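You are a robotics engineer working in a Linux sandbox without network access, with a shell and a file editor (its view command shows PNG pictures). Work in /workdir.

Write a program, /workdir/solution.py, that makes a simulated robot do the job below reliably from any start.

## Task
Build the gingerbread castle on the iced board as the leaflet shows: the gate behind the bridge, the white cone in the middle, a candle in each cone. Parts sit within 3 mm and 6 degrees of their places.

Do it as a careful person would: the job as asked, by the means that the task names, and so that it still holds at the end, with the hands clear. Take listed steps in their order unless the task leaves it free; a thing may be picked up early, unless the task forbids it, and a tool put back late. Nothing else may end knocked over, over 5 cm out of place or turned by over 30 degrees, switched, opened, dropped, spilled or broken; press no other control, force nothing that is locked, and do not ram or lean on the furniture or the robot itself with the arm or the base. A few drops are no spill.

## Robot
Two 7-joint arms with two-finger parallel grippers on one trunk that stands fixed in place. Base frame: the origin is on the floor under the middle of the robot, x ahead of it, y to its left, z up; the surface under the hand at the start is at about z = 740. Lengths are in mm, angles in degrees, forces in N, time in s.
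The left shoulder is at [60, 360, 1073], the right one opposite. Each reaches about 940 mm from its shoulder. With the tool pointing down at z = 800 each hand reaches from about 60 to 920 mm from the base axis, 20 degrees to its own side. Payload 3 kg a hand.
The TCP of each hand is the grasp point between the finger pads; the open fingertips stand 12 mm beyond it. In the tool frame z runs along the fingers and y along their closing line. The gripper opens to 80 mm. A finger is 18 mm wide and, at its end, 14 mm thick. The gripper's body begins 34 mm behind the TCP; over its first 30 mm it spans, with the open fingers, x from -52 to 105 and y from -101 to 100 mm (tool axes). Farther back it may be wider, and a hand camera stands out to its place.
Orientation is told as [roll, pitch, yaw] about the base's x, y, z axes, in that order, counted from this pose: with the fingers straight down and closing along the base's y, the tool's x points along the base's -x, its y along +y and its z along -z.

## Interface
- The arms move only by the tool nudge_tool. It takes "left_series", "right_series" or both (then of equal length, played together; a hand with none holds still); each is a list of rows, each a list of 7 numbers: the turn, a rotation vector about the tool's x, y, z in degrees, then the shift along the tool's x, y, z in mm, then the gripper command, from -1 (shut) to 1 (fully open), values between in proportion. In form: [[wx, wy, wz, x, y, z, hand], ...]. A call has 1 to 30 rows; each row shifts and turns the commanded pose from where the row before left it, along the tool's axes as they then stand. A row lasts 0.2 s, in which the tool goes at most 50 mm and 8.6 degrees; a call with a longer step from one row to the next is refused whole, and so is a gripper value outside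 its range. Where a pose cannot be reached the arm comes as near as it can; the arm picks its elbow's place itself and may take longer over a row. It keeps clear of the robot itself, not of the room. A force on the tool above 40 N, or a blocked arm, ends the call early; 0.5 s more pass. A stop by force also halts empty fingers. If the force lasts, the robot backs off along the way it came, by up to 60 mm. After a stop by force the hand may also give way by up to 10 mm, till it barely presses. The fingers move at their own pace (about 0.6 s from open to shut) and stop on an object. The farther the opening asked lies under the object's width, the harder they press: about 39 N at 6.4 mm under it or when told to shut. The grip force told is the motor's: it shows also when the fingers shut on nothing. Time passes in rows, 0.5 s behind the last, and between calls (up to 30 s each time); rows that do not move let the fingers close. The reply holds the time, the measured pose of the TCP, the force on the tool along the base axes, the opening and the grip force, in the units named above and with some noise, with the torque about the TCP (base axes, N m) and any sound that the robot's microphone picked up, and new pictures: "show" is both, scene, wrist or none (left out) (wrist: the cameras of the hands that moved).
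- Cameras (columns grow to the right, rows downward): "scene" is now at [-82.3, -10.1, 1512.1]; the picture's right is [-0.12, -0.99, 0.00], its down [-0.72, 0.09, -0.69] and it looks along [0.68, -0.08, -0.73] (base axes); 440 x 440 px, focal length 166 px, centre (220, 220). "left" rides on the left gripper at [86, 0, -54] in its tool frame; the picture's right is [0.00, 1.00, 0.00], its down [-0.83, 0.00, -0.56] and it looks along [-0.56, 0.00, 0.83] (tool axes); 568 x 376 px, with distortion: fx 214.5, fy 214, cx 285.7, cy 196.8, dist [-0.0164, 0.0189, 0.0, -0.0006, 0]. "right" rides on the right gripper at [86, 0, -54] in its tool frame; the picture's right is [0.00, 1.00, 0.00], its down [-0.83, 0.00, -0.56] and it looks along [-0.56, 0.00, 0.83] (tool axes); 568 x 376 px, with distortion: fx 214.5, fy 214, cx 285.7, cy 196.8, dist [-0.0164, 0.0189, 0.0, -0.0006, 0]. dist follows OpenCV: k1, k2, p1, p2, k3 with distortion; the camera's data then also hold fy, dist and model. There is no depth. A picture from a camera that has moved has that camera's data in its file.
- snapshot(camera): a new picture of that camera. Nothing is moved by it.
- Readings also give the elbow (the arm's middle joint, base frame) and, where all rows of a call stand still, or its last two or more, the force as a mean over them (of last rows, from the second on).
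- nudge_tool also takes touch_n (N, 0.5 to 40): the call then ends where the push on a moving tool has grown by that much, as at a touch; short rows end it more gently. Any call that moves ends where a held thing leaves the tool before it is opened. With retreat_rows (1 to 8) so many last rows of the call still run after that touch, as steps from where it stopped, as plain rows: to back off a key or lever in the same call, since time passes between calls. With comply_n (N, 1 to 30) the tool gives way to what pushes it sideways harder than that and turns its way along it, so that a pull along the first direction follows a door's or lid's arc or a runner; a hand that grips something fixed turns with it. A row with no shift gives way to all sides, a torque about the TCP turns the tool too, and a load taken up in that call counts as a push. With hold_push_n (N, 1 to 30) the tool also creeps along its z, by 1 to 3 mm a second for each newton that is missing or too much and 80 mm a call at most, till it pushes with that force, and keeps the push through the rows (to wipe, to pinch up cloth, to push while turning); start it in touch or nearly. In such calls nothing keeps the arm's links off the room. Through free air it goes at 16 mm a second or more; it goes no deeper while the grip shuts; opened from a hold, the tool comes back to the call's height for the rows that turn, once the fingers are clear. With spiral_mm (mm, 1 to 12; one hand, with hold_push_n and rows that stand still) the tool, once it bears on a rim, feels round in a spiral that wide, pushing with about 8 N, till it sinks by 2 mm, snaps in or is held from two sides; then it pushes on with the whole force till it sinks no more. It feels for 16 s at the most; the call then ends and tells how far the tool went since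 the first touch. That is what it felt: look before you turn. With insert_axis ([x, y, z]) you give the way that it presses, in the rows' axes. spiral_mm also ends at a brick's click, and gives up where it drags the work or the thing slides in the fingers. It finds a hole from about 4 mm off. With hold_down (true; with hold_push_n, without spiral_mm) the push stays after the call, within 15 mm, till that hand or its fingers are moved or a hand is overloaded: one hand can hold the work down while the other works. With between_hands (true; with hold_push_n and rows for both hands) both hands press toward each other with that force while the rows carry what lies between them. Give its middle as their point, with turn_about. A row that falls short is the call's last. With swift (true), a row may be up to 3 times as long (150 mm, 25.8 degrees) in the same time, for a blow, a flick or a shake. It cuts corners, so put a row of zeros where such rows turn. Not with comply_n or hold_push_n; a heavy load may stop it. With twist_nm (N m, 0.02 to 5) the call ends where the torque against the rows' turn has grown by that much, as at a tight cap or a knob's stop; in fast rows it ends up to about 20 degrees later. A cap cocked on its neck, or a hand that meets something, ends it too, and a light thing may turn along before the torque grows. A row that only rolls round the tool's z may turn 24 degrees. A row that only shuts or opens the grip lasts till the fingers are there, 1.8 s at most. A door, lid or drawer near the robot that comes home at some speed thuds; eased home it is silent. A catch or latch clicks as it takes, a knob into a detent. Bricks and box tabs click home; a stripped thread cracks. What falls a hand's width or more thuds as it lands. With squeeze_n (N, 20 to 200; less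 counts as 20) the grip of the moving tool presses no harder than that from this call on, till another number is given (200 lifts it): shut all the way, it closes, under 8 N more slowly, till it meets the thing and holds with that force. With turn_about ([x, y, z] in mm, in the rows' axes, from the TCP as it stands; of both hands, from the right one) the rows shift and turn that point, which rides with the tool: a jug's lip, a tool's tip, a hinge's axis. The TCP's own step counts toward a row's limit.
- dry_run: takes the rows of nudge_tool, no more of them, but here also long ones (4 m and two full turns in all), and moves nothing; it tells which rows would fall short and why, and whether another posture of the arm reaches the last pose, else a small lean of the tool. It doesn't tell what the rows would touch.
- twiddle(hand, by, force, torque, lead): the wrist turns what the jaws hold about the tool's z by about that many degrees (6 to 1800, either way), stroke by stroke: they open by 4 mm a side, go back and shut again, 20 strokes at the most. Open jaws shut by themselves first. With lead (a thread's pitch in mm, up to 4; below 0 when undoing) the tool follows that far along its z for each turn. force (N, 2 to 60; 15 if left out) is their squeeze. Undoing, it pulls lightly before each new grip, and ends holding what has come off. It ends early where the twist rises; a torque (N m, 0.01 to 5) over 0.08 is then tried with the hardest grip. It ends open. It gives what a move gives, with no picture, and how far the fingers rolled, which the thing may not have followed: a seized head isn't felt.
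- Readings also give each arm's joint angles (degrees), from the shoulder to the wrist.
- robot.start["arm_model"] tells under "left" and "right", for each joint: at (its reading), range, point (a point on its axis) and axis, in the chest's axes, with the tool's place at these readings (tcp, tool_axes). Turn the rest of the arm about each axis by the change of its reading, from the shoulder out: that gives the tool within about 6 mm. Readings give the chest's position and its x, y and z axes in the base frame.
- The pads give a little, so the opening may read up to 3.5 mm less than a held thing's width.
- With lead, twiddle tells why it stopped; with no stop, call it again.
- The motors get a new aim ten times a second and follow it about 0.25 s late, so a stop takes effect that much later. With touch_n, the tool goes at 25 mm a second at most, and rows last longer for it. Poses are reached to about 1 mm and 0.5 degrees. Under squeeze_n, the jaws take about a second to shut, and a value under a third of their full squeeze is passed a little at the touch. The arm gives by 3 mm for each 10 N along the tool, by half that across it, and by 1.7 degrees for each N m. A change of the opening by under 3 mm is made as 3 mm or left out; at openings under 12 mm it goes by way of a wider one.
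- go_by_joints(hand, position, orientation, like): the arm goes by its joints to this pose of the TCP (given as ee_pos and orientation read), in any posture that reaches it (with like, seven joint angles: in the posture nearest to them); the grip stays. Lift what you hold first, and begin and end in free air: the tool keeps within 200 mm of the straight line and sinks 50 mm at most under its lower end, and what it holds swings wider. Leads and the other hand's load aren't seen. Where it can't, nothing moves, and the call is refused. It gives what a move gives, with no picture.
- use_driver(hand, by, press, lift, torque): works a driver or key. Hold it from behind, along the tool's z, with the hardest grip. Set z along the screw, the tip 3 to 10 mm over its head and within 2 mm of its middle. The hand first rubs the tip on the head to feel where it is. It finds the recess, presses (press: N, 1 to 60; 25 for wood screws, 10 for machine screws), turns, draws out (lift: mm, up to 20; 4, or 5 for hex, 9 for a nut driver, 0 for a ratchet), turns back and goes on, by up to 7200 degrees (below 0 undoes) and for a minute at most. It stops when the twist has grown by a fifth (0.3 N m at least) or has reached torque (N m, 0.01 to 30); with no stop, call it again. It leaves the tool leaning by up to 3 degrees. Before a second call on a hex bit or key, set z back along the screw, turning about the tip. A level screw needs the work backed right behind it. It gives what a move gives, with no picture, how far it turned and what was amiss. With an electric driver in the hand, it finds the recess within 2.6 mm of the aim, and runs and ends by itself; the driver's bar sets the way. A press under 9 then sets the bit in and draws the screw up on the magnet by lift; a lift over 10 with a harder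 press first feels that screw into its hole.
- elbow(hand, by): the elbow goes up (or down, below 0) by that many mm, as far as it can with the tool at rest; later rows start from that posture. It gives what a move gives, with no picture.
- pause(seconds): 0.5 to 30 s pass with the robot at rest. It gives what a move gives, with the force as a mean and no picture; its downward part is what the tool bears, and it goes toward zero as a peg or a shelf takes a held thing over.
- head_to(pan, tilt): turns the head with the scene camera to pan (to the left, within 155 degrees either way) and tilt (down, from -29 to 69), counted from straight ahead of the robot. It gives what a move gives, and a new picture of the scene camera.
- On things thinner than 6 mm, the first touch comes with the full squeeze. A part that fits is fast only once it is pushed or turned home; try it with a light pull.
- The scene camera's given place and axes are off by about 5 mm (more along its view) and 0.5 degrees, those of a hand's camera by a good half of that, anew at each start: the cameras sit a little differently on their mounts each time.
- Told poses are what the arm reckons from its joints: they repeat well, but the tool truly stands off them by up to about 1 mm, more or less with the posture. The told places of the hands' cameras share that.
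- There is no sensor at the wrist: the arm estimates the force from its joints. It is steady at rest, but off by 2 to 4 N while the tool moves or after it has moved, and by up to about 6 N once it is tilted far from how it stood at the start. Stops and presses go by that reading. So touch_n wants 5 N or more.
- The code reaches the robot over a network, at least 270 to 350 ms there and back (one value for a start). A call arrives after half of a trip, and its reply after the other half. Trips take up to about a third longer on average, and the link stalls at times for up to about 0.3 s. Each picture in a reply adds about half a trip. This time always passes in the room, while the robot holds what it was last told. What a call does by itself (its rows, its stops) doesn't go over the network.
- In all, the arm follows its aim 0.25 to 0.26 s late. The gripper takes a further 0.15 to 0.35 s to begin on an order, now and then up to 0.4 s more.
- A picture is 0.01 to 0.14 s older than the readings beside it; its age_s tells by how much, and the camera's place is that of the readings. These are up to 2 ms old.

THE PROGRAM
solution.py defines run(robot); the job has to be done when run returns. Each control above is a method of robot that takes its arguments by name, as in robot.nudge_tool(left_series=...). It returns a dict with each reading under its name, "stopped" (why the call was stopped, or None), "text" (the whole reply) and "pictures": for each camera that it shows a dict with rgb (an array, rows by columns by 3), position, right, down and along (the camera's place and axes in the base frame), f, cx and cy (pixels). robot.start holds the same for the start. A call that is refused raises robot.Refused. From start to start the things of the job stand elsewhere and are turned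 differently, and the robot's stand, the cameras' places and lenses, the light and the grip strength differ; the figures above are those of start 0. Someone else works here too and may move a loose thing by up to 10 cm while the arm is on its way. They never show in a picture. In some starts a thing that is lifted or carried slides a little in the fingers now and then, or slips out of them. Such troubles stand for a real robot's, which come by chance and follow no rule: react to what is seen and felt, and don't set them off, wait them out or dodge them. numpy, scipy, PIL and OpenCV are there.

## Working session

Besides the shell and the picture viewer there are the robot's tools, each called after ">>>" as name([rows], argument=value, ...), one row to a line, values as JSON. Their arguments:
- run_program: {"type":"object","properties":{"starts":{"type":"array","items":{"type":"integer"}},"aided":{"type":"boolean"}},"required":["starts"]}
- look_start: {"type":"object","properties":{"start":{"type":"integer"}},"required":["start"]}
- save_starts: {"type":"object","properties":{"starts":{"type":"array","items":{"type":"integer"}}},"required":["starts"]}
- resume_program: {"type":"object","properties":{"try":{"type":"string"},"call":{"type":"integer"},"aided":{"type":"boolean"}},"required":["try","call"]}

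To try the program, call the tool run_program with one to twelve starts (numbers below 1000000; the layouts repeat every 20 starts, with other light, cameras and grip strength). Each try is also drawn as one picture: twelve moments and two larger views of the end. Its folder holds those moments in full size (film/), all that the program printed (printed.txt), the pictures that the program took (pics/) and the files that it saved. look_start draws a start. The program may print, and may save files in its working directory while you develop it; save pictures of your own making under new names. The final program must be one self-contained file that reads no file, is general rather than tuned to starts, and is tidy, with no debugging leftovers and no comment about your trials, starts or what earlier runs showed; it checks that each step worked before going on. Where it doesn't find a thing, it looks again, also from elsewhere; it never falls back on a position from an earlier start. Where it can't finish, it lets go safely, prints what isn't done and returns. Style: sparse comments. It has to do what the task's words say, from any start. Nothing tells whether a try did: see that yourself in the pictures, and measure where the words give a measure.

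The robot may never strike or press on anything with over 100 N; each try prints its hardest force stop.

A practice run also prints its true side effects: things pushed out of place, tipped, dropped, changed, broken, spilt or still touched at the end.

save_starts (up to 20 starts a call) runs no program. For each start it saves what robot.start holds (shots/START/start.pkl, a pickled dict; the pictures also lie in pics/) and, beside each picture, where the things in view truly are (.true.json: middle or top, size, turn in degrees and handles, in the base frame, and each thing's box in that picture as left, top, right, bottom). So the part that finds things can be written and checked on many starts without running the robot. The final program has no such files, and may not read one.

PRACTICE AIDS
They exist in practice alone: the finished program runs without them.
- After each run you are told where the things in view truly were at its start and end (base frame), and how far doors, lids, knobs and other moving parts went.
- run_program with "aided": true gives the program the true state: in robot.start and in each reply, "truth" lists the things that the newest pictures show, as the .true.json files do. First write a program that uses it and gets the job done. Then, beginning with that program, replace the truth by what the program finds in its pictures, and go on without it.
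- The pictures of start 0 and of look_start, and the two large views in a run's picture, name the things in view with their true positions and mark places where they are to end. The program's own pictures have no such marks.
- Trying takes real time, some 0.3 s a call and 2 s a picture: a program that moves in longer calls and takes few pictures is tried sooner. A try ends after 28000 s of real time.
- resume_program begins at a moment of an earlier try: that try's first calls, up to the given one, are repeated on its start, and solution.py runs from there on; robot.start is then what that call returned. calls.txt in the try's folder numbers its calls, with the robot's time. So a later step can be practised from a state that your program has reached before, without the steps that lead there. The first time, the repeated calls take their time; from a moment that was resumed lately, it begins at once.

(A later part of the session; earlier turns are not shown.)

```bash
cd /workdir && cat src/40_fit.py src/45_find.py
```

```text
# ---------------------------------------------------------------- fitting shapes to pictures

def outline(view, shape, pose, others):
    """The points of the shape's outline that show in the view, their outward normals and colours."""
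    eye = apply(inverse(pose), view.eye)
    at, tangent, first, second = shape.edges.transpose(1, 0, 2)
    facing = [(unit(eye - at) * n).sum(1) for n in (first, second)]
    index = np.flatnonzero(np.where(shape.painted, facing[0] > 0.25, facing[0] * facing[1] < 0) & (shape.colours != ""))
    out = unit(np.cross(tangent[index], at[index] - eye))
    away = np.where(shape.painted[index, None], second[index], first[index] + second[index])
    out *= np.sign((out * away).sum(1))[:, None]
    points, colour = apply(pose, at[index]), shape.colours[index]
    pixel = np.linalg.norm(points - view.eye, axis=1, keepdims=True) / view.focal[0]
    beside = points + 1.5 * pixel * (out @ pose[:3, :3].T)
    keep = view.sees(points, others, 4) & view.sees(beside, others, 4)
    keep &= ~shape.hides(pose, view.eye, points, -0.3)
    for other, place in [(shape, pose), *others]:
        back = inverse(place)
        for solid in other.solids:
            same = keep & (colour == solid.colour)
            if same.any():
                far = apply(back, 4 * beside[same] - 3 * view.eye)
                keep[same] = ~solid.hides(apply(back, view.eye), far, 0)
    points, index = points[keep], index[keep]
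    pixels = view.project(points)
    step = view.project(points + tangent[index] @ pose[:3, :3].T * 0.1) - pixels
    normals = unit(step[:, ::-1] * (1, -1))
    normals *= np.sign((normals * (view.project(beside[keep]) - pixels)).sum(1))[:, None]
    return points, normals, colour[keep], np.clip(np.linalg.norm(step, axis=1) * 15, 0.05, 1)


def find_edges(view, pixels, normals, colour, reach):
    """Signed distances in pixels to where each point's colour ends, and how clear that edge is."""
    n = int(reach * 2)
    steps = np.arange(-n - 4, n + 5) / 2
    track = pixels[:, None] + normals[:, None] * steps[:, None]
    light, own = lookup(view.light, track), np.zeros(track.shape[:2])
    for c in set(colour):
        own[colour == c] = lookup(view.maps[c], track[colour == c])
    slope = sum(np.linalg.norm(d, axis=2) for d in (light[:, 4:] - light[:, :-4], light[:, 3:-1] - light[:, 1:-3]))
    before, here, after = slope[:, 1:-3], slope[:, 2:-2], slope[:, 3:-1]
    ends = np.clip(np.maximum(own[:, :-8], own[:, 1:-7]) - np.minimum(own[:, 8:], own[:, 7:-1]), 0, 1)
    contrast = here / np.sqrt(light[:, 4:-4].mean(2) + 0.005)
    clear = ends * ramp(contrast, 0.08, 0.55) * (here >= before) * (here > after)
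    clear *= view.inside(track[:, :-8], 1) & view.inside(track[:, 8:], 1)
    rows, best = np.arange(len(pixels)), (clear * (1 - 0.6 * (steps[4:-4] / (reach + 1)) ** 2)).argmax(1)
    a, b, c = before[rows, best], here[rows, best], after[rows, best]
    return steps[4:-4][best] + np.clip((c - a) / (4 * (2 * b - a - c) + 1e-6), -0.3, 0.3), clear[rows, best]


def motion_rates(points, gradient, about):
    """How an edge moves in the picture with each part of a twist in the frame about."""
    local = gradient @ about[:3, :3]
    return np.c_[local, np.radians(np.cross(apply(inverse(about), points), local))]


def measure(view, shape, pose, others, reach):
    """For the outline's points: pixels per mm of shift, gap to the edge, its weight, the outline's share."""
    points, normals, colour, share = outline(view, shape, pose, others)
    pixels = view.project(points)
    gap, clear = find_edges(view, pixels, normals, colour, reach)
    gradient = np.stack([((view.project(points + e) - pixels) * normals).sum(1) * 10 for e in np.eye(3) / 10], 1)
    return points, gradient, gap, clear * share, share


class Fit:
    """The motion that lays the outlines of bodies, pairs of shape and pose, on the edges in the views.

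    sigma tells how far they may be off, along and round the axes of about (or of the first body).
    With lens_sigma, a twist common to the views' cameras is found too, also from the finger pads.
    """

    def __init__(self, views, bodies, sigma, others, reaches, about=None, lens_sigma=None):
        about = bodies[0][1] if about is None else about
        prior = np.diag(1 / np.square([*sigma, *(lens_sigma or [1e-3] * 6)]))
        cameras, x, moved = [v.pose for v in views], np.zeros(12), bodies
        for reach in reaches:
            rows = []
            for view in views:
                for k, body in enumerate(moved):
                    around = [*view.hand, *others, *moved[:k], *moved[k + 1:]]
                    points, gradient, *rest = measure(view, *body, around, reach)
                    rows.append((np.c_[motion_rates(points, gradient, about @ twist(x[:6])),
                                       -motion_rates(points, gradient, view.pose)], *rest))
                if lens_sigma and reach < reaches[0]:
                    points, gradient, *rest = measure(view, pad_shape(view.opening), view.tool, [], 1.5 * reach)
                    rows.append((np.c_[np.zeros((len(points), 6)), -motion_rates(points, gradient, view.pose)], *rest))
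            rates, gaps, weights, shares = map(np.concatenate, zip(*rows))
            step = np.zeros(12)
            for scale in np.geomspace(reach, max(0.4, reach / 6), 6):
                w = weights / (1 + ((gaps - rates @ step) / scale) ** 2) ** 2
                grip = rates.T @ (rates * w[:, None]) + prior
                step = np.linalg.solve(grip, rates.T @ (w * gaps) - prior @ x)
            x += step
            moved = [(shape, about @ twist(x[:6]) @ inverse(about) @ pose) for shape, pose in bodies]
            if lens_sigma:
                for view, camera in zip(views, cameras):
                    view.pose = camera @ twist(x[6:])
        near = np.exp(-(gaps - rates @ step) ** 2 / 1.5) * np.minimum(shares, 2.5 * weights)
        self.pose, self.shift, self.lens = moved[0][1], x[:6], twist(x[6:])
        self.doubt = np.sqrt(np.diag(np.linalg.inv(grip)))[:6]
        self.extent, self.support = shares.sum(), near.sum()
        self.share = self.support / (self.extent + 3)
        self.plain = self.share > 0.36 and self.support > 25


# ---------------------------------------------------------------- finding things

class Thing:
    def __init__(self, kind, pose):
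        self.kind, self.pose, self.place = kind, pose, None

    @property
    def shape(self):
        return SHAPES[self.kind]

    @property
    def body(self):
        return self.shape, self.pose

    @property
    def middle(self):
        return apply(self.pose, self.shape.middle)

    @property
    def top(self):
        return apply(self.pose, self.shape.corners)[:, 2].max()

    @property
    def foot(self):
        return apply(self.pose, self.shape.corners)[:, 2].min()


def grid(centre, half, step):
    ticks = np.arange(-half, half + 1e-6, step)
    return np.stack([*np.meshgrid(centre[0] + ticks, centre[1] + ticks, indexing="ij"), np.zeros((len(ticks),) * 2)], -1)


def correlate(image, kernel):
    return cv2.filter2D(np.float32(image), -1, np.float32(kernel), borderType=cv2.BORDER_CONSTANT)


def spot_board(view, centre, half, others=()):
    """The board's rough pose and how well (up to 1) the icing's colours agree with it."""
    points, step = grid(centre, half, 4) + UP * ICING, 4
    pixels = view.project(points)
    seen = view.inside(pixels) * (1 - lookup(np.float32(view.blind(others)), pixels))
    green, blue = (seen * (2 * lookup(view.maps[c], pixels) - 1) for c in ("green", "blue"))
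    best = (None, -1)
    for yaw in range(0, 360, 4):
        local = apply(frame(BOARD_MIDDLE, -yaw), grid((0, 0), 168, step))

        def within(patches, more=0):
            return np.any([(abs(local - at)[..., :2] < (w / 2 + more, d / 2 + more)).all(-1) for w, d, at in patches], 0)
        moat, plate = within(MOATS), [(200, 236, BOARD_MIDDLE)]
        icing = within(plate) & ~within(POCKETS) & ~moat
        bare = within(plate, 12) & ~icing
        score = 0.4 * correlate(green, icing / icing.sum() - bare / bare.sum()) + 0.2 * correlate(blue, moat / moat.sum())
        at = np.unravel_index(score.argmax(), score.shape)
        if score[at] > best[1]:
            best = frame(points[at], yaw) @ frame(-BOARD_MIDDLE), score[at]
    return best


def spot_tray(views, centre, others):
    """The pose of the grey tray nearest to centre, and how well (up to 1) it stands out from the warm table."""
    points = grid(centre, 270, 3) + UP * (TABLE + 7)
    warmth, seen = np.sum([lookup(v.warmth(others), v.project(points)) for v in views], 0).transpose(2, 0, 1)
    warmth = (2 * warmth - seen) / (seen + 0.1)
    best = (None, -1)
    for yaw in np.arange(-90, 90, 1.5):
        out = (abs(apply(frame(yaw=-yaw), grid((0, 0), 228, 3))[..., :2]) - TRAY_SIZE / 2).max(-1)
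        band = np.sign(out) * (abs(out) < 12)
        score = correlate(warmth, band / abs(band).sum())
        at = np.unravel_index(score.argmax(), score.shape)
        if score[at] > best[1]:
            best = frame((*points[at][:2], TABLE), yaw), score[at]
    return best


def find_border(views, origin, yaws, ahead, across):
    """The frame on the middle of a straight stretch, 420 long, where the table's warm colour ends.

    It is sought ahead of origin in the directions yaws; where none shows, it is taken to be as near as can be.
    """
    mesh = np.stack(np.broadcast_arrays(np.arange(*ahead, 3.0)[:, None], np.arange(*across, 10.0), 0), -1)
    maps = [v.warmth([]) for v in views]
    best = frame((*origin[:2], TABLE), np.mean(yaws)) @ frame(mesh[0].mean(0)), 0.12
    for yaw in yaws:
        axes = frame((*origin[:2], TABLE), yaw)
        warmth, seen = np.moveaxis([lookup(m, v.project(apply(axes, mesh))) for m, v in zip(maps, views)], -1, 0)
        seen = (seen[:, :-4] > 0.9) & (seen[:, 4:] > 0.9)
        drop, count = (ndimage.uniform_filter1d(1.0 * a.sum(0), 42, mode="constant")
                       for a in ((warmth[:, :-4] - warmth[:, 4:]) * seen, seen))
        clear = drop / (count + 0.7)
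        i, j = np.unravel_index(clear.argmax(), clear.shape)
        if clear[i, j] > best[1]:
            best = axes @ frame(mesh[i + 2, j]), clear[i, j]
    return best[0]


class Room:
    """What the hands keep off: the door along the table's left edge, its handle, and the leaflet."""
    OUTLINE = np.vstack([hand_shape(80).edges[::4, 0], hand_shape(80).corners, np.c_[circle(70, 12), np.full(12, -200)]])

    def __init__(self, views, centre):
        self.edge = find_border(views, centre, [90], (460, 800), (-420, 0))[1, 3]
        self.handle = centre[0] - 60
        self.leaflet = inverse(find_border(views, centre, range(-16, 17, 2), (140, 420), (-330, 330)))

    def gap(self, tool):
        points = apply(tool, self.OUTLINE)
        door = self.edge + np.where(points[:, 0] < self.handle, -18, 30) - points[:, 1]
        x, y, z = apply(self.leaflet, points).T
        return min(door.min(), np.maximum(0.58 * z - x, abs(y) - 235).min())


def shading(views, pose, normal, spots, beside, others):
    """How much brighter a face is at spots than beside them, and the weight of that evidence."""
    total = weight = 0.0
    spots, beside = apply(pose, spots), apply(pose, beside)
    for view in views:
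        ray = view.eye - spots.mean(0)
        size = ray @ pose[:3, :3] @ normal * view.focal[0] / (ray @ ray)
        seen = view.sees(spots, [*view.hand, *others]) & view.sees(beside, [*view.hand, *others])
        if size > 0.1 and seen.any():
            a, b = (lookup(view.rgb, view.project(p[seen])).mean() + 5 for p in (spots, beside))
            weight += size * seen.mean()
            total += size * seen.mean() * (a - b) / (a + b)
    return total, weight


def presence(views, shape, pose, others):
    """The share of a shape's area in the views that has its colour, and that area in pixels."""
    solid, total, area = shape.solids[0], 0.0, 0.0
    points = apply(pose, solid.inner)
    for view in views:
        seen = view.sees(points, others, 8)
        for hand, tool in view.hand:
            seen[seen] = ~hand.hides(tool, view.eye, points[seen], 3.0)
        size = solid.radius * solid.girth * (view.focal[0] / np.linalg.norm(points.mean(0) - view.eye)) ** 2 / len(points)
        total += size * lookup(view.filled(solid.colour), view.project(points[seen])).sum()
        area += size * seen.sum()
    return total / (area + 1e-6), area


def face_points(xs, y, zs):
    return np.array([(x, y, z) for x in xs for z in zs], float)


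def identify(views, kind, pose, others):
    """What the marks on a thing say: its kind, its pose with the grooves to +x and +y, and if that is sure."""
    if kind == "tower":
        spots, beside = face_points((-2, 2), 18, range(44, 59, 2)), face_points((-12, 12), 18, range(44, 59, 2))
        bright = np.array([shading(views, pose @ frame(yaw=90 * k), (0, 1, 0), spots, beside, others)[0] for k in range(4)])
        bright = bright[2:] - bright[:2]
        if bright[0] < 0:
            pose = pose @ frame(yaw=180)
        if bright[0] * bright[1] > 0:
            pose = pose @ frame(yaw=90)
        return kind, pose, abs(bright).min() > 0.03
    if kind in ("wall", "gate"):
        spots, beside = face_points((-4, 4), 3, range(20, 37, 2)), face_points((-21, 21), 3, range(24, 41, 2))
        faces = [shading(views, pose @ frame(yaw=yaw), (0, 1, 0), beside, beside * (1.65, 1, 1), others) for yaw in (0, 180)]
        arch = [shading(views, pose @ frame(yaw=yaw), (0, 1, 0), spots, beside * (1.65, 1, 1), others) for yaw in (0, 180)]
        (windows, weight), (arch, _) = np.sum(faces, 0), np.sum(arch, 0)
        return "wall" if windows + arch > 0 else "gate", pose, abs(windows + arch) > 0.03
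    if "cone" in kind:
        band, pink = apply(pose, np.c_[circle(16.2), np.full(28, 6)]), []
        for view in views:
            seen = view.sees(band, [*view.hand, *others])
            seen &= ((view.eye - band) * unit(band - band.mean(0))).sum(1) > 0.3 * np.linalg.norm(view.eye - band[0])
            pink += list(lookup(view.maps["pink"], view.project(band[seen])))
        return "pink cone" if np.sum(pink) > 0.2 * len(pink) else "white cone", pose, len(pink) > 4
    return kind, pose, True


class Search:
    """Looks for shapes in the space that all views show in the shape's colour, over the board and beside it."""
    STEP = 2.0

    def __init__(self, views, centre, board):
        self.views, self.ground = views, grid(centre, 220, self.STEP)
        x, y, _ = abs(apply(inverse(board), self.ground) - BOARD_MIDDLE).transpose(2, 0, 1)
        self.ground[..., 2] = np.where((x < 100) & (y < 118), ICING, TRAY)
        self.pixels = {}

    def evidence(self, colour, others):
        maps = []
        for view in self.views:
            own = cv2.erode(cv2.dilate(view.filled(colour), np.ones((7, 7), np.uint8)), np.ones((5, 5), np.uint8))
            if colour == "crust":
                trim = np.maximum(view.maps["white"], view.maps["dark"])
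                trim *= cv2.morphologyEx(own, cv2.MORPH_CLOSE, np.ones((29, 29), np.uint8))
                own = np.maximum(own, cv2.dilate(trim, np.ones((3, 3), np.uint8)))
            open_ = 1 - np.float32(view.blind(others))
            maps.append(np.dstack([(1 - own) * open_, open_]))

        @functools.lru_cache(None)
        def level(z):
            if z not in self.pixels:
                self.pixels[z] = [np.float32(view.project(self.ground + UP * z)) for view in self.views]
            values = np.array([lookup(m, p) for m, p in zip(maps, self.pixels[z])])
            against, count = values[..., 0], values[..., 1].sum(0)
            return (1 - against.max(0) - against.sum(0) / (count + 1e-3)) * np.minimum(count, 2) / 2
        return level

    def candidates(self, solid, rests, others):
        """Poses of a solid, best first; rests are its possible poses over the origin."""
        level = self.evidence(solid.colour, others)
        around = grid((0, 0), 2 * np.ceil(solid.radius / 2) + 8, self.STEP)
        scores = []
        for rest in rests:
            heights = apply(rest, solid.corners)[:, 2]
            middle, score, count = apply(rest, solid.middle) * (1, 1, 0), 0, 0
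            for z in np.unique(np.round(np.linspace(heights.min(), heights.max(), 9)[1::2] / 2) * 2):
                distance = solid.distance(apply(inverse(rest), around + middle + UP * z))
                core, halo = distance < -0.5, (distance > 2.5) & (distance < 7)
                if core.any():
                    score, count = score + correlate(level(z), core / core.sum() - 0.5 * halo / halo.sum()), count + 1
            scores.append(score / count)
        best, which = np.max(scores, 0), np.argmax(scores, 0)
        peaks = np.argwhere((best == ndimage.maximum_filter(best, 9)) & (best > 0.3))
        for at in sorted(map(tuple, peaks), key=lambda at: -best[at])[:12]:
            rest = rests[which[at]]
            yield shifted(rest, self.ground[at] - apply(rest, solid.middle) * (1, 1, 0))
```

```bash
cd /workdir && cat src/50_arm.py src/60_plan.py
```

```text
# ---------------------------------------------------------------- arms

class Arm:
    SQUEEZE = 20

    def __init__(self, robot, name):
        self.robot, self.name, self.side = robot, name, SIDE[name]
        self.shoulder = np.array([60.0, 360.0 * self.side, 1073.0])
        self.room = self.load = self.hold = None
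        self.note(robot.start)
        self.asked = self.opening
        self.mount = inverse(self.tool) @ told_pose(robot.start["pictures"][name])
        self.balance = NEUTRAL

    def note(self, reply):
        roll, pitch, yaw = reply[self.name + "_orientation"]
        self.tool = frame(reply[self.name + "_ee_pos"], yaw, pitch, roll) @ TOOL_DOWN
        self.opening = reply[self.name + "_opening"]
        self.joints = np.array(reply[self.name + "_joint angles"])
        if self.load:
            self.load.pose = self.tool @ self.hold

    @property
    def home(self):
        return tool_pose((335, min(370 * self.side, self.room.edge - 150), 1050))

    @property
    def parked(self):
        return np.linalg.norm((self.tool - self.home)[:3, 3]) < 10

    def bearing(self, point):
        return heading(point - self.shoulder)

    def angles(self, pose):
        """Roll, pitch and yaw of a tool pose, and the yaw's offset from the middle of the wrist's range."""
        roll, pitch, yaw = Rotation.from_matrix((pose @ TOOL_DOWN)[:3, :3]).as_euler("xyz", degrees=True)
        middle = self.bearing(pose[:3, 3]) - 45 * self.side
        return roll, pitch, middle + wrap(yaw - middle), wrap(yaw - middle)

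    def stretch(self, pose):
        axis = pose[:3, 2]
        flange = pose[:3, 3] - 207 * axis - self.shoulder
        return np.linalg.norm(flange - 88 * unit(flange - axis * (flange @ axis)))

    def effort(self, pose):
        """How awkward a tool pose is, also when raised; infinite if out of reach or too near the room."""
        stretch = max(self.stretch(pose), self.stretch(at_height(pose, CRUISE)))
        lean = 180 - tilt(pose)
        if stretch > 703 or self.stretch(pose) < 240 or lean > 58:
            return np.inf
        turn, gap = abs(self.angles(pose)[3]), self.room.gap(pose)
        if turn > 152 or gap < 8:
            return np.inf
        return 1.5 * (lean / 10) ** 2 + max(0, stretch - 680) / 5 + (turn / 100) ** 4 + max(0, 30 - gap) / 8

    def between(self, start, goal, pace, turn=8.0):
        """Poses on the way from start to goal; at a brisk pace they ease in and out."""
        a, b = (np.r_[p[:3, 3], self.angles(p)[:3]] for p in (start, goal))
        n = int(np.ceil(max(np.linalg.norm((b - a)[:3]) / pace, np.abs(b - a)[3:].sum() / turn, 1e-3)))
        steps = np.r_[0.4, np.ones(n), 0.4] if 10 < pace < 100 else np.ones(n)
        return [frame(x[:3], x[5], x[4], x[3]) @ TOOL_DOWN for x in a + np.outer(np.cumsum(steps) / steps.sum(), b - a)]

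    def rows(self, path, *paces):
        poses = [self.tool]
        for goal in path:
            poses += self.between(poses[-1], goal, *paces)
        steps = [untwist(inverse(a) @ b).tolist() for a, b in zip(poses, poses[1:])]
        return [[*step[3:], *step[:3], self.grip] for step in steps]

    @property
    def grip(self):
        return float(np.clip(self.asked / 40 - 1, -1, 1))

    def send(self, rows, **options):
        try:
            reply = self.robot.nudge_tool(**{self.name + "_series": rows}, squeeze_n=self.SQUEEZE, **options)
        except self.robot.Refused as refusal:
            raise Trouble(f"a move was refused: {refusal}")
        self.note(reply)
        if self.load and self.opening < 2.5:
            raise Trouble(f"the {self.load.kind} has slipped out of the hand")
        return reply

    def straighten(self):
        """Takes back the sideways swing that the elbow gathers as the hand turns; the hand stays."""
        swing = self.joints[2] + 6 * self.side
        if abs(swing) > 12:
            roll, pitch, yaw, _ = self.angles(self.tool)
            like = self.joints + swing * np.array([1.0, 0, -1.1, 0, 0, 0, 0])
            with contextlib.suppress(self.robot.Refused):
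                self.note(self.robot.go_by_joints(hand=self.name, position=self.tool[:3, 3].tolist(),
                                                  orientation=[roll, pitch, wrap(yaw)], like=like.tolist()))

    def can_follow(self, path):
        rows = self.rows(path, 400, 100)
        try:
            return "every row is in reach" in self.robot.dry_run(**{self.name + "_series": rows})["text"]
        except self.robot.Refused:
            return False

    def move(self, *path, pace=45):
        rows = self.rows(path, pace)
        for i in range(0, len(rows), 30):
            stopped = self.send(rows[i:i + 30])["stopped"]
            if stopped:
                raise Trouble(f"the {self.name} arm was stopped: {stopped}")
        miss = untwist(inverse(self.tool) @ path[-1])
        if np.linalg.norm(miss[:3]) > 8 or np.linalg.norm(miss[3:]) > 3:
            raise Trouble(f"the {self.name} arm fell short")

    def feel(self, *path, pace=2, force=6):
        """Moves slowly and tells whether a touch ended the move."""
        rows = self.rows(path, pace, 2)
        return any(self.send(rows[i:i + 30], touch_n=force)["stopped"] for i in range(0, len(rows), 30))

    def reach(self, *path):
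        """Moves slowly and tells whether it got there. It tries twice, as the force reading can feign a touch."""
        return any(not self.feel(*way, pace=5, force=8) or np.linalg.norm((self.tool - way[-1])[:3, 3]) < 2.5
                   for way in (path, path[-1:]))

    def set_opening(self, opening):
        self.asked = opening
        self.send([[0, 0, 0, 0, 0, 0, self.grip]])

    def look(self):
        picture = self.send([[0, 0, 0, 0, 0, 0, self.grip]], show="wrist")["pictures"][self.name]
        return View(picture, self.tool @ self.mount, self.balance, self.tool, self.opening)


# ---------------------------------------------------------------- planning

@dataclasses.dataclass
class Handling:
    """How a kind of part is gripped and set in."""
    count: int
    width: float
    heights: tuple
    symmetry: int
    entry: float
    before: float
    after: float
    yaws: tuple = (0,)
    offsets: tuple = (0,)
    slack: float = 0
    socket: float = 0
    pushes: tuple = (6, 8)
    play: tuple = (2, 2, 2, 5, 5, 3)
    perch: int = 16
    leeway: float = 2.5
    good: float = 0.8

    def grasps(self):
        return [tool_pose((0, 0, height), yaw) @ frame((offset, 0, 0), pitch=pitch)
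                for height in self.heights for pitch in (0, 10, -10, 20, -20, 30, -30, 42, -42, 52, -52)
                for yaw in self.yaws for offset in self.offsets]

    def turns(self):
        return [frame(yaw=360 * k / self.symmetry) for k in range(self.symmetry)]


PARTS = {
    "keep": Handling(1, 48, (83,), 4, 6, 70, 62),
    "tower": Handling(4, 36, (63,), 1, 6, 58, 50, yaws=(0, 90, 180, 270)),
    "wall": Handling(3, 6, (46,), 2, 87, 28, 15, slack=34, socket=18, play=(2, 0.7, 1.5, 0.7, 1.5, 0.7)),
    "gate": Handling(1, 6, (46,), 2, 87, 28, 15, slack=34, socket=18, play=(2, 0.7, 1.5, 0.7, 1.5, 0.7)),
    "bridge": Handling(1, 30, (18, 21.2), 2, 6, 48, 37, yaws=(90,), offsets=(0, 6, -6, 10, -10), slack=4, pushes=(5, 5)),
    "pink cone": Handling(4, 32, (18, 21.2), 24, 8, 45, 44),
    "white cone": Handling(1, 32, (18, 21.2), 24, 8, 45, 44),
    "candle": Handling(5, 6, (33,), 24, 14, 24, 20, socket=13, play=(1.5, 1.5, 0.5, 5, 5, 3), perch=0, leeway=6.5, good=0.5),
}


class Place:
    """Where a part belongs in the castle's frame, and the places that carry it."""

    def __init__(self, step, kind, at, yaw=0, on=()):
        self.step, self.kind, self.pose, self.on = step, kind, frame(at, yaw), on
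        self.thing, self.close_ups, self.redone = None, [], 0


def leaflet():
    floor = -UP * POCKET_DEPTH
    keep = Place(1, "keep", floor)
    towers = [Place(2, "tower", at + floor, 90 * k) for k, at in enumerate(CORNERS)]
    panels = [Place(3, "wall" if k else "gate", (CORNERS[k] + CORNERS[k - 3]) / 2, 90 * k, (towers[k], towers[k - 3]))
              for k in range(4)]
    cones = [Place(5, "pink cone", t.pose[:3, 3] + UP * 85, on=(t,)) for t in towers]
    cones.append(Place(5, "white cone", floor + UP * 105, on=(keep,)))
    candles = [Place(6, "candle", c.pose[:3, 3] + UP * 36, on=(c,)) for c in cones]
    return [keep, *towers, *panels, Place(4, "bridge", BRIDGE_AT + floor), *cones, *candles]


def gap_between(shape, pose, others, limit=12.0):
    """The least distance, up to limit, from a shape to others; below zero where they overlap."""
    points, gap = apply(pose, shape.probes), limit
    for other, place in others:
        near = np.linalg.norm(points - apply(place, other.middle), axis=1) < other.radius + 25
        if near.any():
            gap = min(gap, other.distance(place, points[near]).min(),
                      shape.distance(pose, apply(place, other.probes)).min())
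        if gap < -30:
            break
    return gap


def hand_gap(tool, opening, others):
    """As gap_between, also to the trays; away from the fingers their rims count."""
    hand = hand_shape(round(opening))
    corners = apply(tool, hand.corners)
    floor = TRAY + 14 * (hand.corners[:, 2] < -30)
    return min((corners[:, 2] - floor).min() + 1.5, gap_between(hand, tool, others))


@dataclasses.dataclass
class Stance:
    """A part's pose, the tool's pose on it, and how far over that the hand has to let go."""
    cost: float
    pose: np.ndarray = None
    tool: np.ndarray = None
    short: float = 0.0


def room_for(tool, opening, others, slack):
    """The least rise, up to slack, that keeps the hand clear, and the gap then."""
    rise, gap = 0.0, hand_gap(tool, opening, others)
    while gap < 2.5 and rise + 2.5 - gap <= slack:
        rise = min(slack, rise + max(2.6 - gap, 1))
        gap = hand_gap(shifted(tool, UP * rise), opening, others)
    return rise, gap


def stance(arm, part, pose, grasp, opening, others, slack=0, below=np.inf):
    """The best of a part's equal poses for one grasp."""
    best = Stance(below)
    poses = [pose @ turn for turn in part.turns]
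    efforts = [arm.effort(p @ grasp) for p in poses]
    for k in np.argsort(efforts):
        if efforts[k] >= best.cost:
            break
        rise, gap = room_for(poses[k] @ grasp, opening, others, slack)
        cost = efforts[k] + 0.1 * rise + 0.7 * max(0, 8 - gap)
        if gap >= 2.5 and cost < best.cost:
            best = Stance(cost, poses[k], poses[k] @ grasp, rise)
    return best if best.pose is not None else Stance(np.inf)


@dataclasses.dataclass
class Transfer:
    cost: float
    arm: Arm = None
    thing: Thing = None
    grasp: int = 0
    pick: Stance = None
    put: Stance = None
    place: Place = None
    seat: np.ndarray = None
    setbacks: int = 0


def plan_transfer(arms, thing, targets, others, burden, below=np.inf):
    """The best way for one arm to take a thing to one of the target poses."""
    part, best = PARTS[thing.kind], Transfer(below)
    for (k, grasp), arm in itertools.product(enumerate(part.grasps), arms):
        extra = burden(arm, thing, k) + abs(grasp[:2, 3]).sum() / 10 + 4 * (grasp[2, 3] - part.heights[0])
        least = [min(arm.effort(p @ turn @ grasp) for p in poses for turn in part.turns)
                 for poses in ([thing.pose], targets)]
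        if extra + sum(least) >= best.cost:
            continue
        pick = stance(arm, part, thing.pose, grasp, part.before, others, 0, best.cost - extra - least[1])
        for target in targets if pick.pose is not None else ():
            put = stance(arm, part, target, grasp, part.after, others, part.slack, best.cost - extra - pick.cost)
            if put.pose is not None:
                best = Transfer(extra + pick.cost + put.cost, arm, thing, k, pick, put)
    return best if best.arm else Transfer(np.inf)
```

```bash
cd /workdir && cat src/65_scene.py
```

```text
# ---------------------------------------------------------------- keeping track of things

SURVEY = ((0, -5, 310), (-60, 20, 290), (60, 10, 290), (-45, -5, 260), (100, 0, 260), (0, 28, 260))
RESTING = (0.8, 0.8, 0.6, 0.4, 0.4, 1)


class Scene:
    """Knows where the board and the parts are, and moves the hands about to find that out."""

    def __init__(self, robot):
        self.robot = robot
        self.arms = [Arm(robot, name) for name in ("right", "left")]
        self.places = leaflet()
        self.board = self.room = None
        self.unfound = collections.Counter()
        self.things, self.sites, self.trays, self.sockets, self.traces, self.unchecked = [], [], [], [], [], []

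    @property
    def loose(self):
        return [t for t in self.things if not t.place]

    def bodies(self, but=None):
        return [t.body for t in self.things if t is not but]

    def obstacles(self, but=None):
        return self.bodies(but) + [(BOARD, self.board)] + [(RIMS, tray) for tray in self.trays]

    @property
    def centre(self):
        return apply(self.board, BOARD_MIDDLE)

    def set_board(self, pose):
        for thing in self.things:
            if thing.place:
                thing.pose = pose @ inverse(self.board) @ thing.pose
        self.board = pose

    def forget(self, thing):
        self.things.remove(thing)
        if thing.place:
            thing.place.thing = None

    def lose(self, thing):
        self.forget(thing)
        self.traces.append(thing.middle)

    def lacking(self):
        known = collections.Counter(t.kind for t in self.things)
        return collections.Counter({kind: part.count for kind, part in PARTS.items()}) - known

    def route(self, arm, start, goal):
        """Poses from start to goal that keep the hand and its load above all things and off the door."""
        points = hand_shape(80).corners
        if arm.load:
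            points = np.vstack([points, apply(arm.hold, arm.load.shape.corners) + (0, 0, 12)])
        a, b = start[:2, 3], goal[:2, 3]
        top = TRAY + max([64] + [SHAPES[kind].height for kind in self.lacking()])
        for thing in self.things:
            at = thing.middle[:2]
            nearest = a + (b - a) * np.clip((at - a) @ (b - a) / ((b - a) @ (b - a) + 1e-6), 0, 1)
            if thing is not arm.load and np.linalg.norm(at - nearest) < (170 if thing.place else 270):
                top = max(top, thing.top)
        z = top + 25 - min((points @ p[2, :3]).min() for p in arm.between(start, goal, 999, 15) + [start])
        ends = [at_height(p, max(z, p[2, 3])) for p in (start, goal)]
        path = ends
        for aside in range(20, 200, 20):
            way = [p for leg in zip(path, path[1:]) for p in arm.between(*leg, 25)]
            if min(map(self.room.gap, way)) > min(20, *map(self.room.gap, ends)) - 3:
                break
            path = [ends[0], *(shifted(p, (-aside / 3, -aside, 0)) for p in ends), ends[1]]
        return (path if start[2, 3] < z - 3 else path[1:]) + ([goal] if goal[2, 3] < z else [])

    def travel(self, arm, goal, short=False):
        """Goes to goal, or with short only to over it, once the other arm is out of the way."""
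        self.make_way(arm)
        path = self.route(arm, arm.tool, goal)
        top = max(p[2, 3] for p in path)
        if path[0][2, 3] > arm.tool[2, 3] and np.allclose(path[0][:2], arm.tool[:2]):
            arm.move(path.pop(0))
        arm.straighten()
        down = len(path) > 1 and goal[2, 3] < top - 25
        arm.move(*(path[:-1] if down else path))
        arm.straighten()
        if down and not short:
            arm.move(goal)

    def park(self, arm):
        if not arm.parked:
            arm.move(*self.route(arm, arm.tool, arm.home))

    def make_way(self, arm):
        for other in self.arms:
            if other is not arm:
                self.park(other)

    def look_at(self, arm, target, turn, pitch, distance):
        """A view of target from about that side, steepness and distance, as the reach allows."""
        for share, k in itertools.product((1, 0.5, 0), sorted(range(7, -10, -1), key=abs)):
            yaw = arm.bearing(target) + share * turn * arm.side * (1 - 0.1 * max(k, 0))
            pose = camera_pose(target, distance + 8 * k, yaw, pitch - 6 * k)
            pose = at_height(pose, max(p[2, 3] for p in self.route(arm, pose, pose)))
            pose = shifted(pose, (0, min(0, self.room.gap(pose) - 30), 0))
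            if arm.effort(pose) < np.inf:
                if arm.load is None:
                    self.make_way(arm)
                    self.rise(arm)
                    arm.asked = 80
                self.travel(arm, pose)
                return arm.look()
        raise Trouble("a place to look at is out of reach")

    def rise(self, arm):
        clear = self.route(arm, arm.tool, arm.tool)[0]
        if clear[2, 3] > arm.tool[2, 3] + 10:
            arm.move(clear)

    def nearest_arm(self, point):
        return min(self.arms, key=lambda arm: np.linalg.norm(point[:2] - arm.shoulder[:2]))

    def find_board(self):
        pictures = self.robot.start["pictures"]
        views = [View(pictures["scene"], told_pose(pictures["scene"]))]
        views += [View(pictures[arm.name], arm.tool @ arm.mount, NEUTRAL, arm.tool, arm.opening) for arm in self.arms]
        turns = [(0, 50), (-25, 45), (25, 45), (0, 65), (0, 35)]
        while True:
            self.board, score = spot_board(views[0], (600, 0), 440)
            if score < 0.4:
                self.board, score = max((spot_board(v, (600, 0), 440) for v in views), key=lambda found: found[1])
            if score >= 0.4:
                break
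            if not turns:
                raise Trouble("the board was not found")
            pan, down = turns.pop(0)
            picture = self.robot.head_to(pan=pan, tilt=down)["pictures"]["scene"]
            views[0] = View(picture, told_pose(picture))
        self.room = Room(views, self.centre)
        for arm in self.arms:
            arm.room = self.room

    def calibrate(self, arm):
        """Finds how the camera sits on the hand, and its colour cast, from the board and the finger pads."""
        for turns in ((60, 0, -60), (-45, 10, 45), (30, -10, -70)):
            views = [self.look_at(arm, self.centre, turn, -5 if abs(turn) > 20 else -15, 240) for turn in turns]
            icing = np.vstack([v.rgb[v.maps["icing"] > 0.8] for v in views])
            if len(icing) < 5000:
                continue
            balance = np.median(chroma(icing), axis=1) - GREEN, np.median(icing.mean(1))
            for view in views:
                view.set_balance(balance)
            guess, _ = spot_board(views[1], self.centre, 160)
            fit = Fit(views, [(BOARD, guess)], (20, 20, 0.3, 0.05, 0.05, 5), self.bodies(),
                      (10, 10, 6, 4, 2.5, 2, 2), lens_sigma=(4, 4, 6, 0.7, 0.7, 0.7))
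            self.set_board(upright(fit.pose, ICING))
            if fit.share > 0.55:
                arm.mount, arm.balance = arm.mount @ fit.lens, balance
                return
        raise Trouble(f"the {arm.name} camera could not be set by the board")

    def refit(self, views, thing, sigma=(20, 20, 0.02, 0.02, 0.02, 20), reaches=(4, 2.5, 2), but=None):
        if PARTS[thing.kind].symmetry > 4:
            sigma = (*sigma[:5], 0.01)
        return Fit(views, [thing.body], sigma, self.obstacles(but or thing), reaches)

    def settle(self, views, thing):
        """Fits a roughly known loose thing to the views, at rest on the table, a tray or the icing."""
        thing.pose = max((self.refit(views, thing, (20, 20, 1.5, 0.02, 0.02, 20), reaches)
                          for reaches in ((4, 2.5, 2), (12, 8, 4, 2.5, 2))), key=lambda fit: fit.share).pose
        floor = min((TABLE, TRAY, ICING), key=lambda z: abs(z - thing.foot) - 2 * (z == TRAY))
        thing.pose = shifted(thing.pose, UP * (floor - thing.foot))
        fit = self.refit(views, thing)
        thing.pose = fit.pose
        return fit

    def search_places(self, views):
        """Adds the lacking things that have fallen into their places, all the way or not."""
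        for place in self.places:
            if self.lacking()[place.kind] and not place.thing and all(p.thing for p in place.on):
                seat, part = self.board @ place.pose, PARTS[place.kind]
                fits = [self.refit(views, Thing(place.kind, shifted(seat, UP * z)), part.play, (5, 3, 2))
                        for z in range(0, max(part.perch, part.entry - 20) + 1, 4)]
                fit = max(fits, key=lambda fit: fit.share)
                thing = Thing(place.kind, fit.pose)
                if fit.plain and gap_between(*thing.body, [t.body for t in self.loose]) > -2:
                    self.things.append(thing)
                    if np.linalg.norm((fit.pose - seat)[:3, 3]) < 4:
                        thing.pose, thing.place, place.thing = seat, place, thing
                        self.unchecked.append(place)

    def search_kinds(self, space, kinds):
        """Adds the lacking things of one shape that show in the space."""
        shape, symmetry, trials, found = SHAPES[kinds[0]], PARTS[kinds[0]].symmetry, [], []
        yaws = [0] if symmetry > 4 else range(0, 180 if symmetry == 2 else 90, 6)
        for pose in space.candidates(shape.solids[0], [frame(yaw=yaw) for yaw in yaws], self.bodies()):
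            if gap_between(shape, pose, self.bodies()) > -6:
                thing = Thing(identify(space.views, kinds[0], pose, self.bodies())[0], pose)
                trials.append((thing, self.settle(space.views, thing)))
        for thing, fit in sorted(trials, key=lambda trial: -trial[1].share):
            if self.lacking().keys() & kinds and fit.plain and gap_between(*thing.body, self.bodies()) > -2:
                self.things.append(thing)
                found.append(thing)
        return found

    def search(self, views, centre):
        """Adds the lacking things that show in the views; gives them, and those of them that are unclear."""
        space, found, unsure = Search(views, centre, self.board), [], []
        for kinds in (["keep"], ["tower"], ["wall", "gate"], ["white cone", "pink cone"], ["bridge"], ["candle"]):
            while self.lacking().keys() & kinds and (more := self.search_kinds(space, kinds)):
                found += more
        for thing in found:
            thing.pose = self.refit(views, thing).pose
            thing.kind, thing.pose, sure = identify(views, thing.kind, thing.pose, self.bodies(thing))
            if not sure:
                unsure.append(thing)
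        counts = collections.Counter(t.kind for t in self.things)
        return found, unsure + [t for t in found if counts[t.kind] > PARTS[t.kind].count]

    def review(self, views, but=None):
        """Forgets the things that should show plainly in the views and do not."""
        gone = []
        for thing in self.things:
            near = [v for v in views if np.linalg.norm(thing.middle - v.eye) < 380 and v.sees(thing.middle[None], (), 20)]
            colour, area = presence(near, *thing.body, self.obstacles(thing))
            if thing is not but and area > 40 and colour < 0.25:
                fit = self.refit(near, thing, RESTING, (3, 2))
                if fit.extent > 25 and fit.share < 0.15:
                    gone.append(thing)
        for thing in gone:
            self.lose(thing)
        return gone

    def survey(self, centre):
        """Looks round centre from three sides, and from more while things there are unclear."""
        arm, views, found = self.nearest_arm(centre), [], []
        for side in SURVEY:
            views.append(self.look_at(arm, np.r_[centre[:2], ICING], *side))
            if len(views) >= 3:
                for thing in found:
                    self.forget(thing)
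                self.review(views)
                self.search_places(views)
                found, unsure = self.search(views, centre)
                if not unsure:
                    break
        tray, score = spot_tray(views, centre, self.bodies())
        if score > 0.25 + 0.2 * (len(self.trays) > 1):
            self.trays = [other for other in self.trays if np.linalg.norm((other - tray)[:3, 3]) > 250] + [tray]
        return found

    def get_to_know(self):
        if not self.sites:
            self.find_board()
        for arm in self.arms[len(self.sites):]:
            self.calibrate(arm)
            site = self.centre + (0, 315 * arm.side, 0)
            self.sockets += [(t.kind, t.pose) for t in self.survey(site) if PARTS[t.kind].socket]
            self.sites.append(site)

    def find_lacking(self):
        """Looks where things were last seen, then all over the table."""
        for centre in [*self.traces[::-1][:2], self.centre, *self.sites]:
            if self.lacking():
                self.survey(centre)
        self.traces, self.unfound = [], self.lacking()
        if self.unfound:
            raise Trouble("not found: " + ", ".join(self.unfound))

    def follow_board(self, views):
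        def fit_at(pose, sigma, reaches):
            castle = [(t.shape, pose @ inverse(self.board) @ t.pose) for t in self.things if t.place]
            return Fit(views, [(BOARD, pose), *castle], sigma, [t.body for t in self.loose], reaches)
        fit = fit_at(upright(self.board, ICING), (0.7, 0.7, 0.5, 0.08, 0.08, 0.15), (3, 2, 2))
        if fit.share < 0.4:
            guesses = [self.board] + [spot_board(v, self.centre, 180)[0] for v in views]
            fits = [fit_at(upright(g, ICING), (8, 8, 0.5, 0.08, 0.08, 4), (12, 10, 6, 4, 2.5, 2)) for g in guesses]
            best = max(fits, key=lambda fit: fit.share)
            if best.share > 0.45:
                fit = best
            elif fit.share < max(0.22, best.share - 0.05):
                raise Trouble("the board is not where it was")
        self.set_board(fit.pose)

    def verify(self, thing, views, marks):
        """Tells if a placed part sits straight and, with marks, is the right one and way round; else notes how it is."""
        part, seated = PARTS[thing.kind], self.refit(views, thing, RESTING, (3, 2))
        guesses = [(shifted(thing.pose, UP * z), part.play) for z in range(0, part.perch + 1, 4)]
        if thing.kind == "bridge":
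            guesses += [(thing.pose @ frame((0, 1.5 * s, 3), roll=8 * s), (0.7, 0.7, 0.5, 1, 1, 1)) for s in (1, -1)]
        free = max((self.refit(views, Thing(thing.kind, pose), sigma, (5, 3, 2), thing) for pose, sigma in guesses),
                   key=lambda fit: fit.support)
        off = np.linalg.norm(apply(free.pose, thing.shape.middle) - thing.middle)
        turn = np.linalg.norm(untwist(inverse(thing.pose) @ free.pose)[3:])
        askew = max(off / 3, turn / 6) > (part.good if thing.place.redone < 2 else 1)
        kind, pose, sure = identify(views, thing.kind, thing.pose, self.obstacles(thing))
        sure &= kind not in ("wall", "gate")  # in the castle their faces show only at a graze
        if askew and free.support > 1.2 * seated.support + 6 and free.share > max(0.35, seated.share + 0.05):
            thing.pose = free.pose
        elif marks and sure and (kind != thing.kind or not np.allclose(pose, thing.pose)):
            thing.kind, thing.pose = kind, pose
        else:
            return True
        thing.place.redone += 1
        thing.place.thing = thing.place = None
        return False

    def inspect(self):
        """Looks at the castle from three sides for parts that are gone or sit wrong; new ones are checked closer."""
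        arm = self.nearest_arm(self.centre)
        views = [self.look_at(arm, self.board[:3, 3] + UP * 50, *side) for side in ((0, 0, 270), (-65, 10, 270), (65, 10, 270))]
        self.follow_board(views)
        self.review(views)
        new, self.unchecked, wrong = self.unchecked, [], []
        for place in self.places[::-1]:
            if place.thing and not any(other.thing and place in other.on for other in self.places):
                if not self.verify(place.thing, views + place.close_ups * (place in new), place in new):
                    wrong.append(place.kind)
        if wrong:
            raise Trouble("not sitting right: " + ", ".join(wrong))
```

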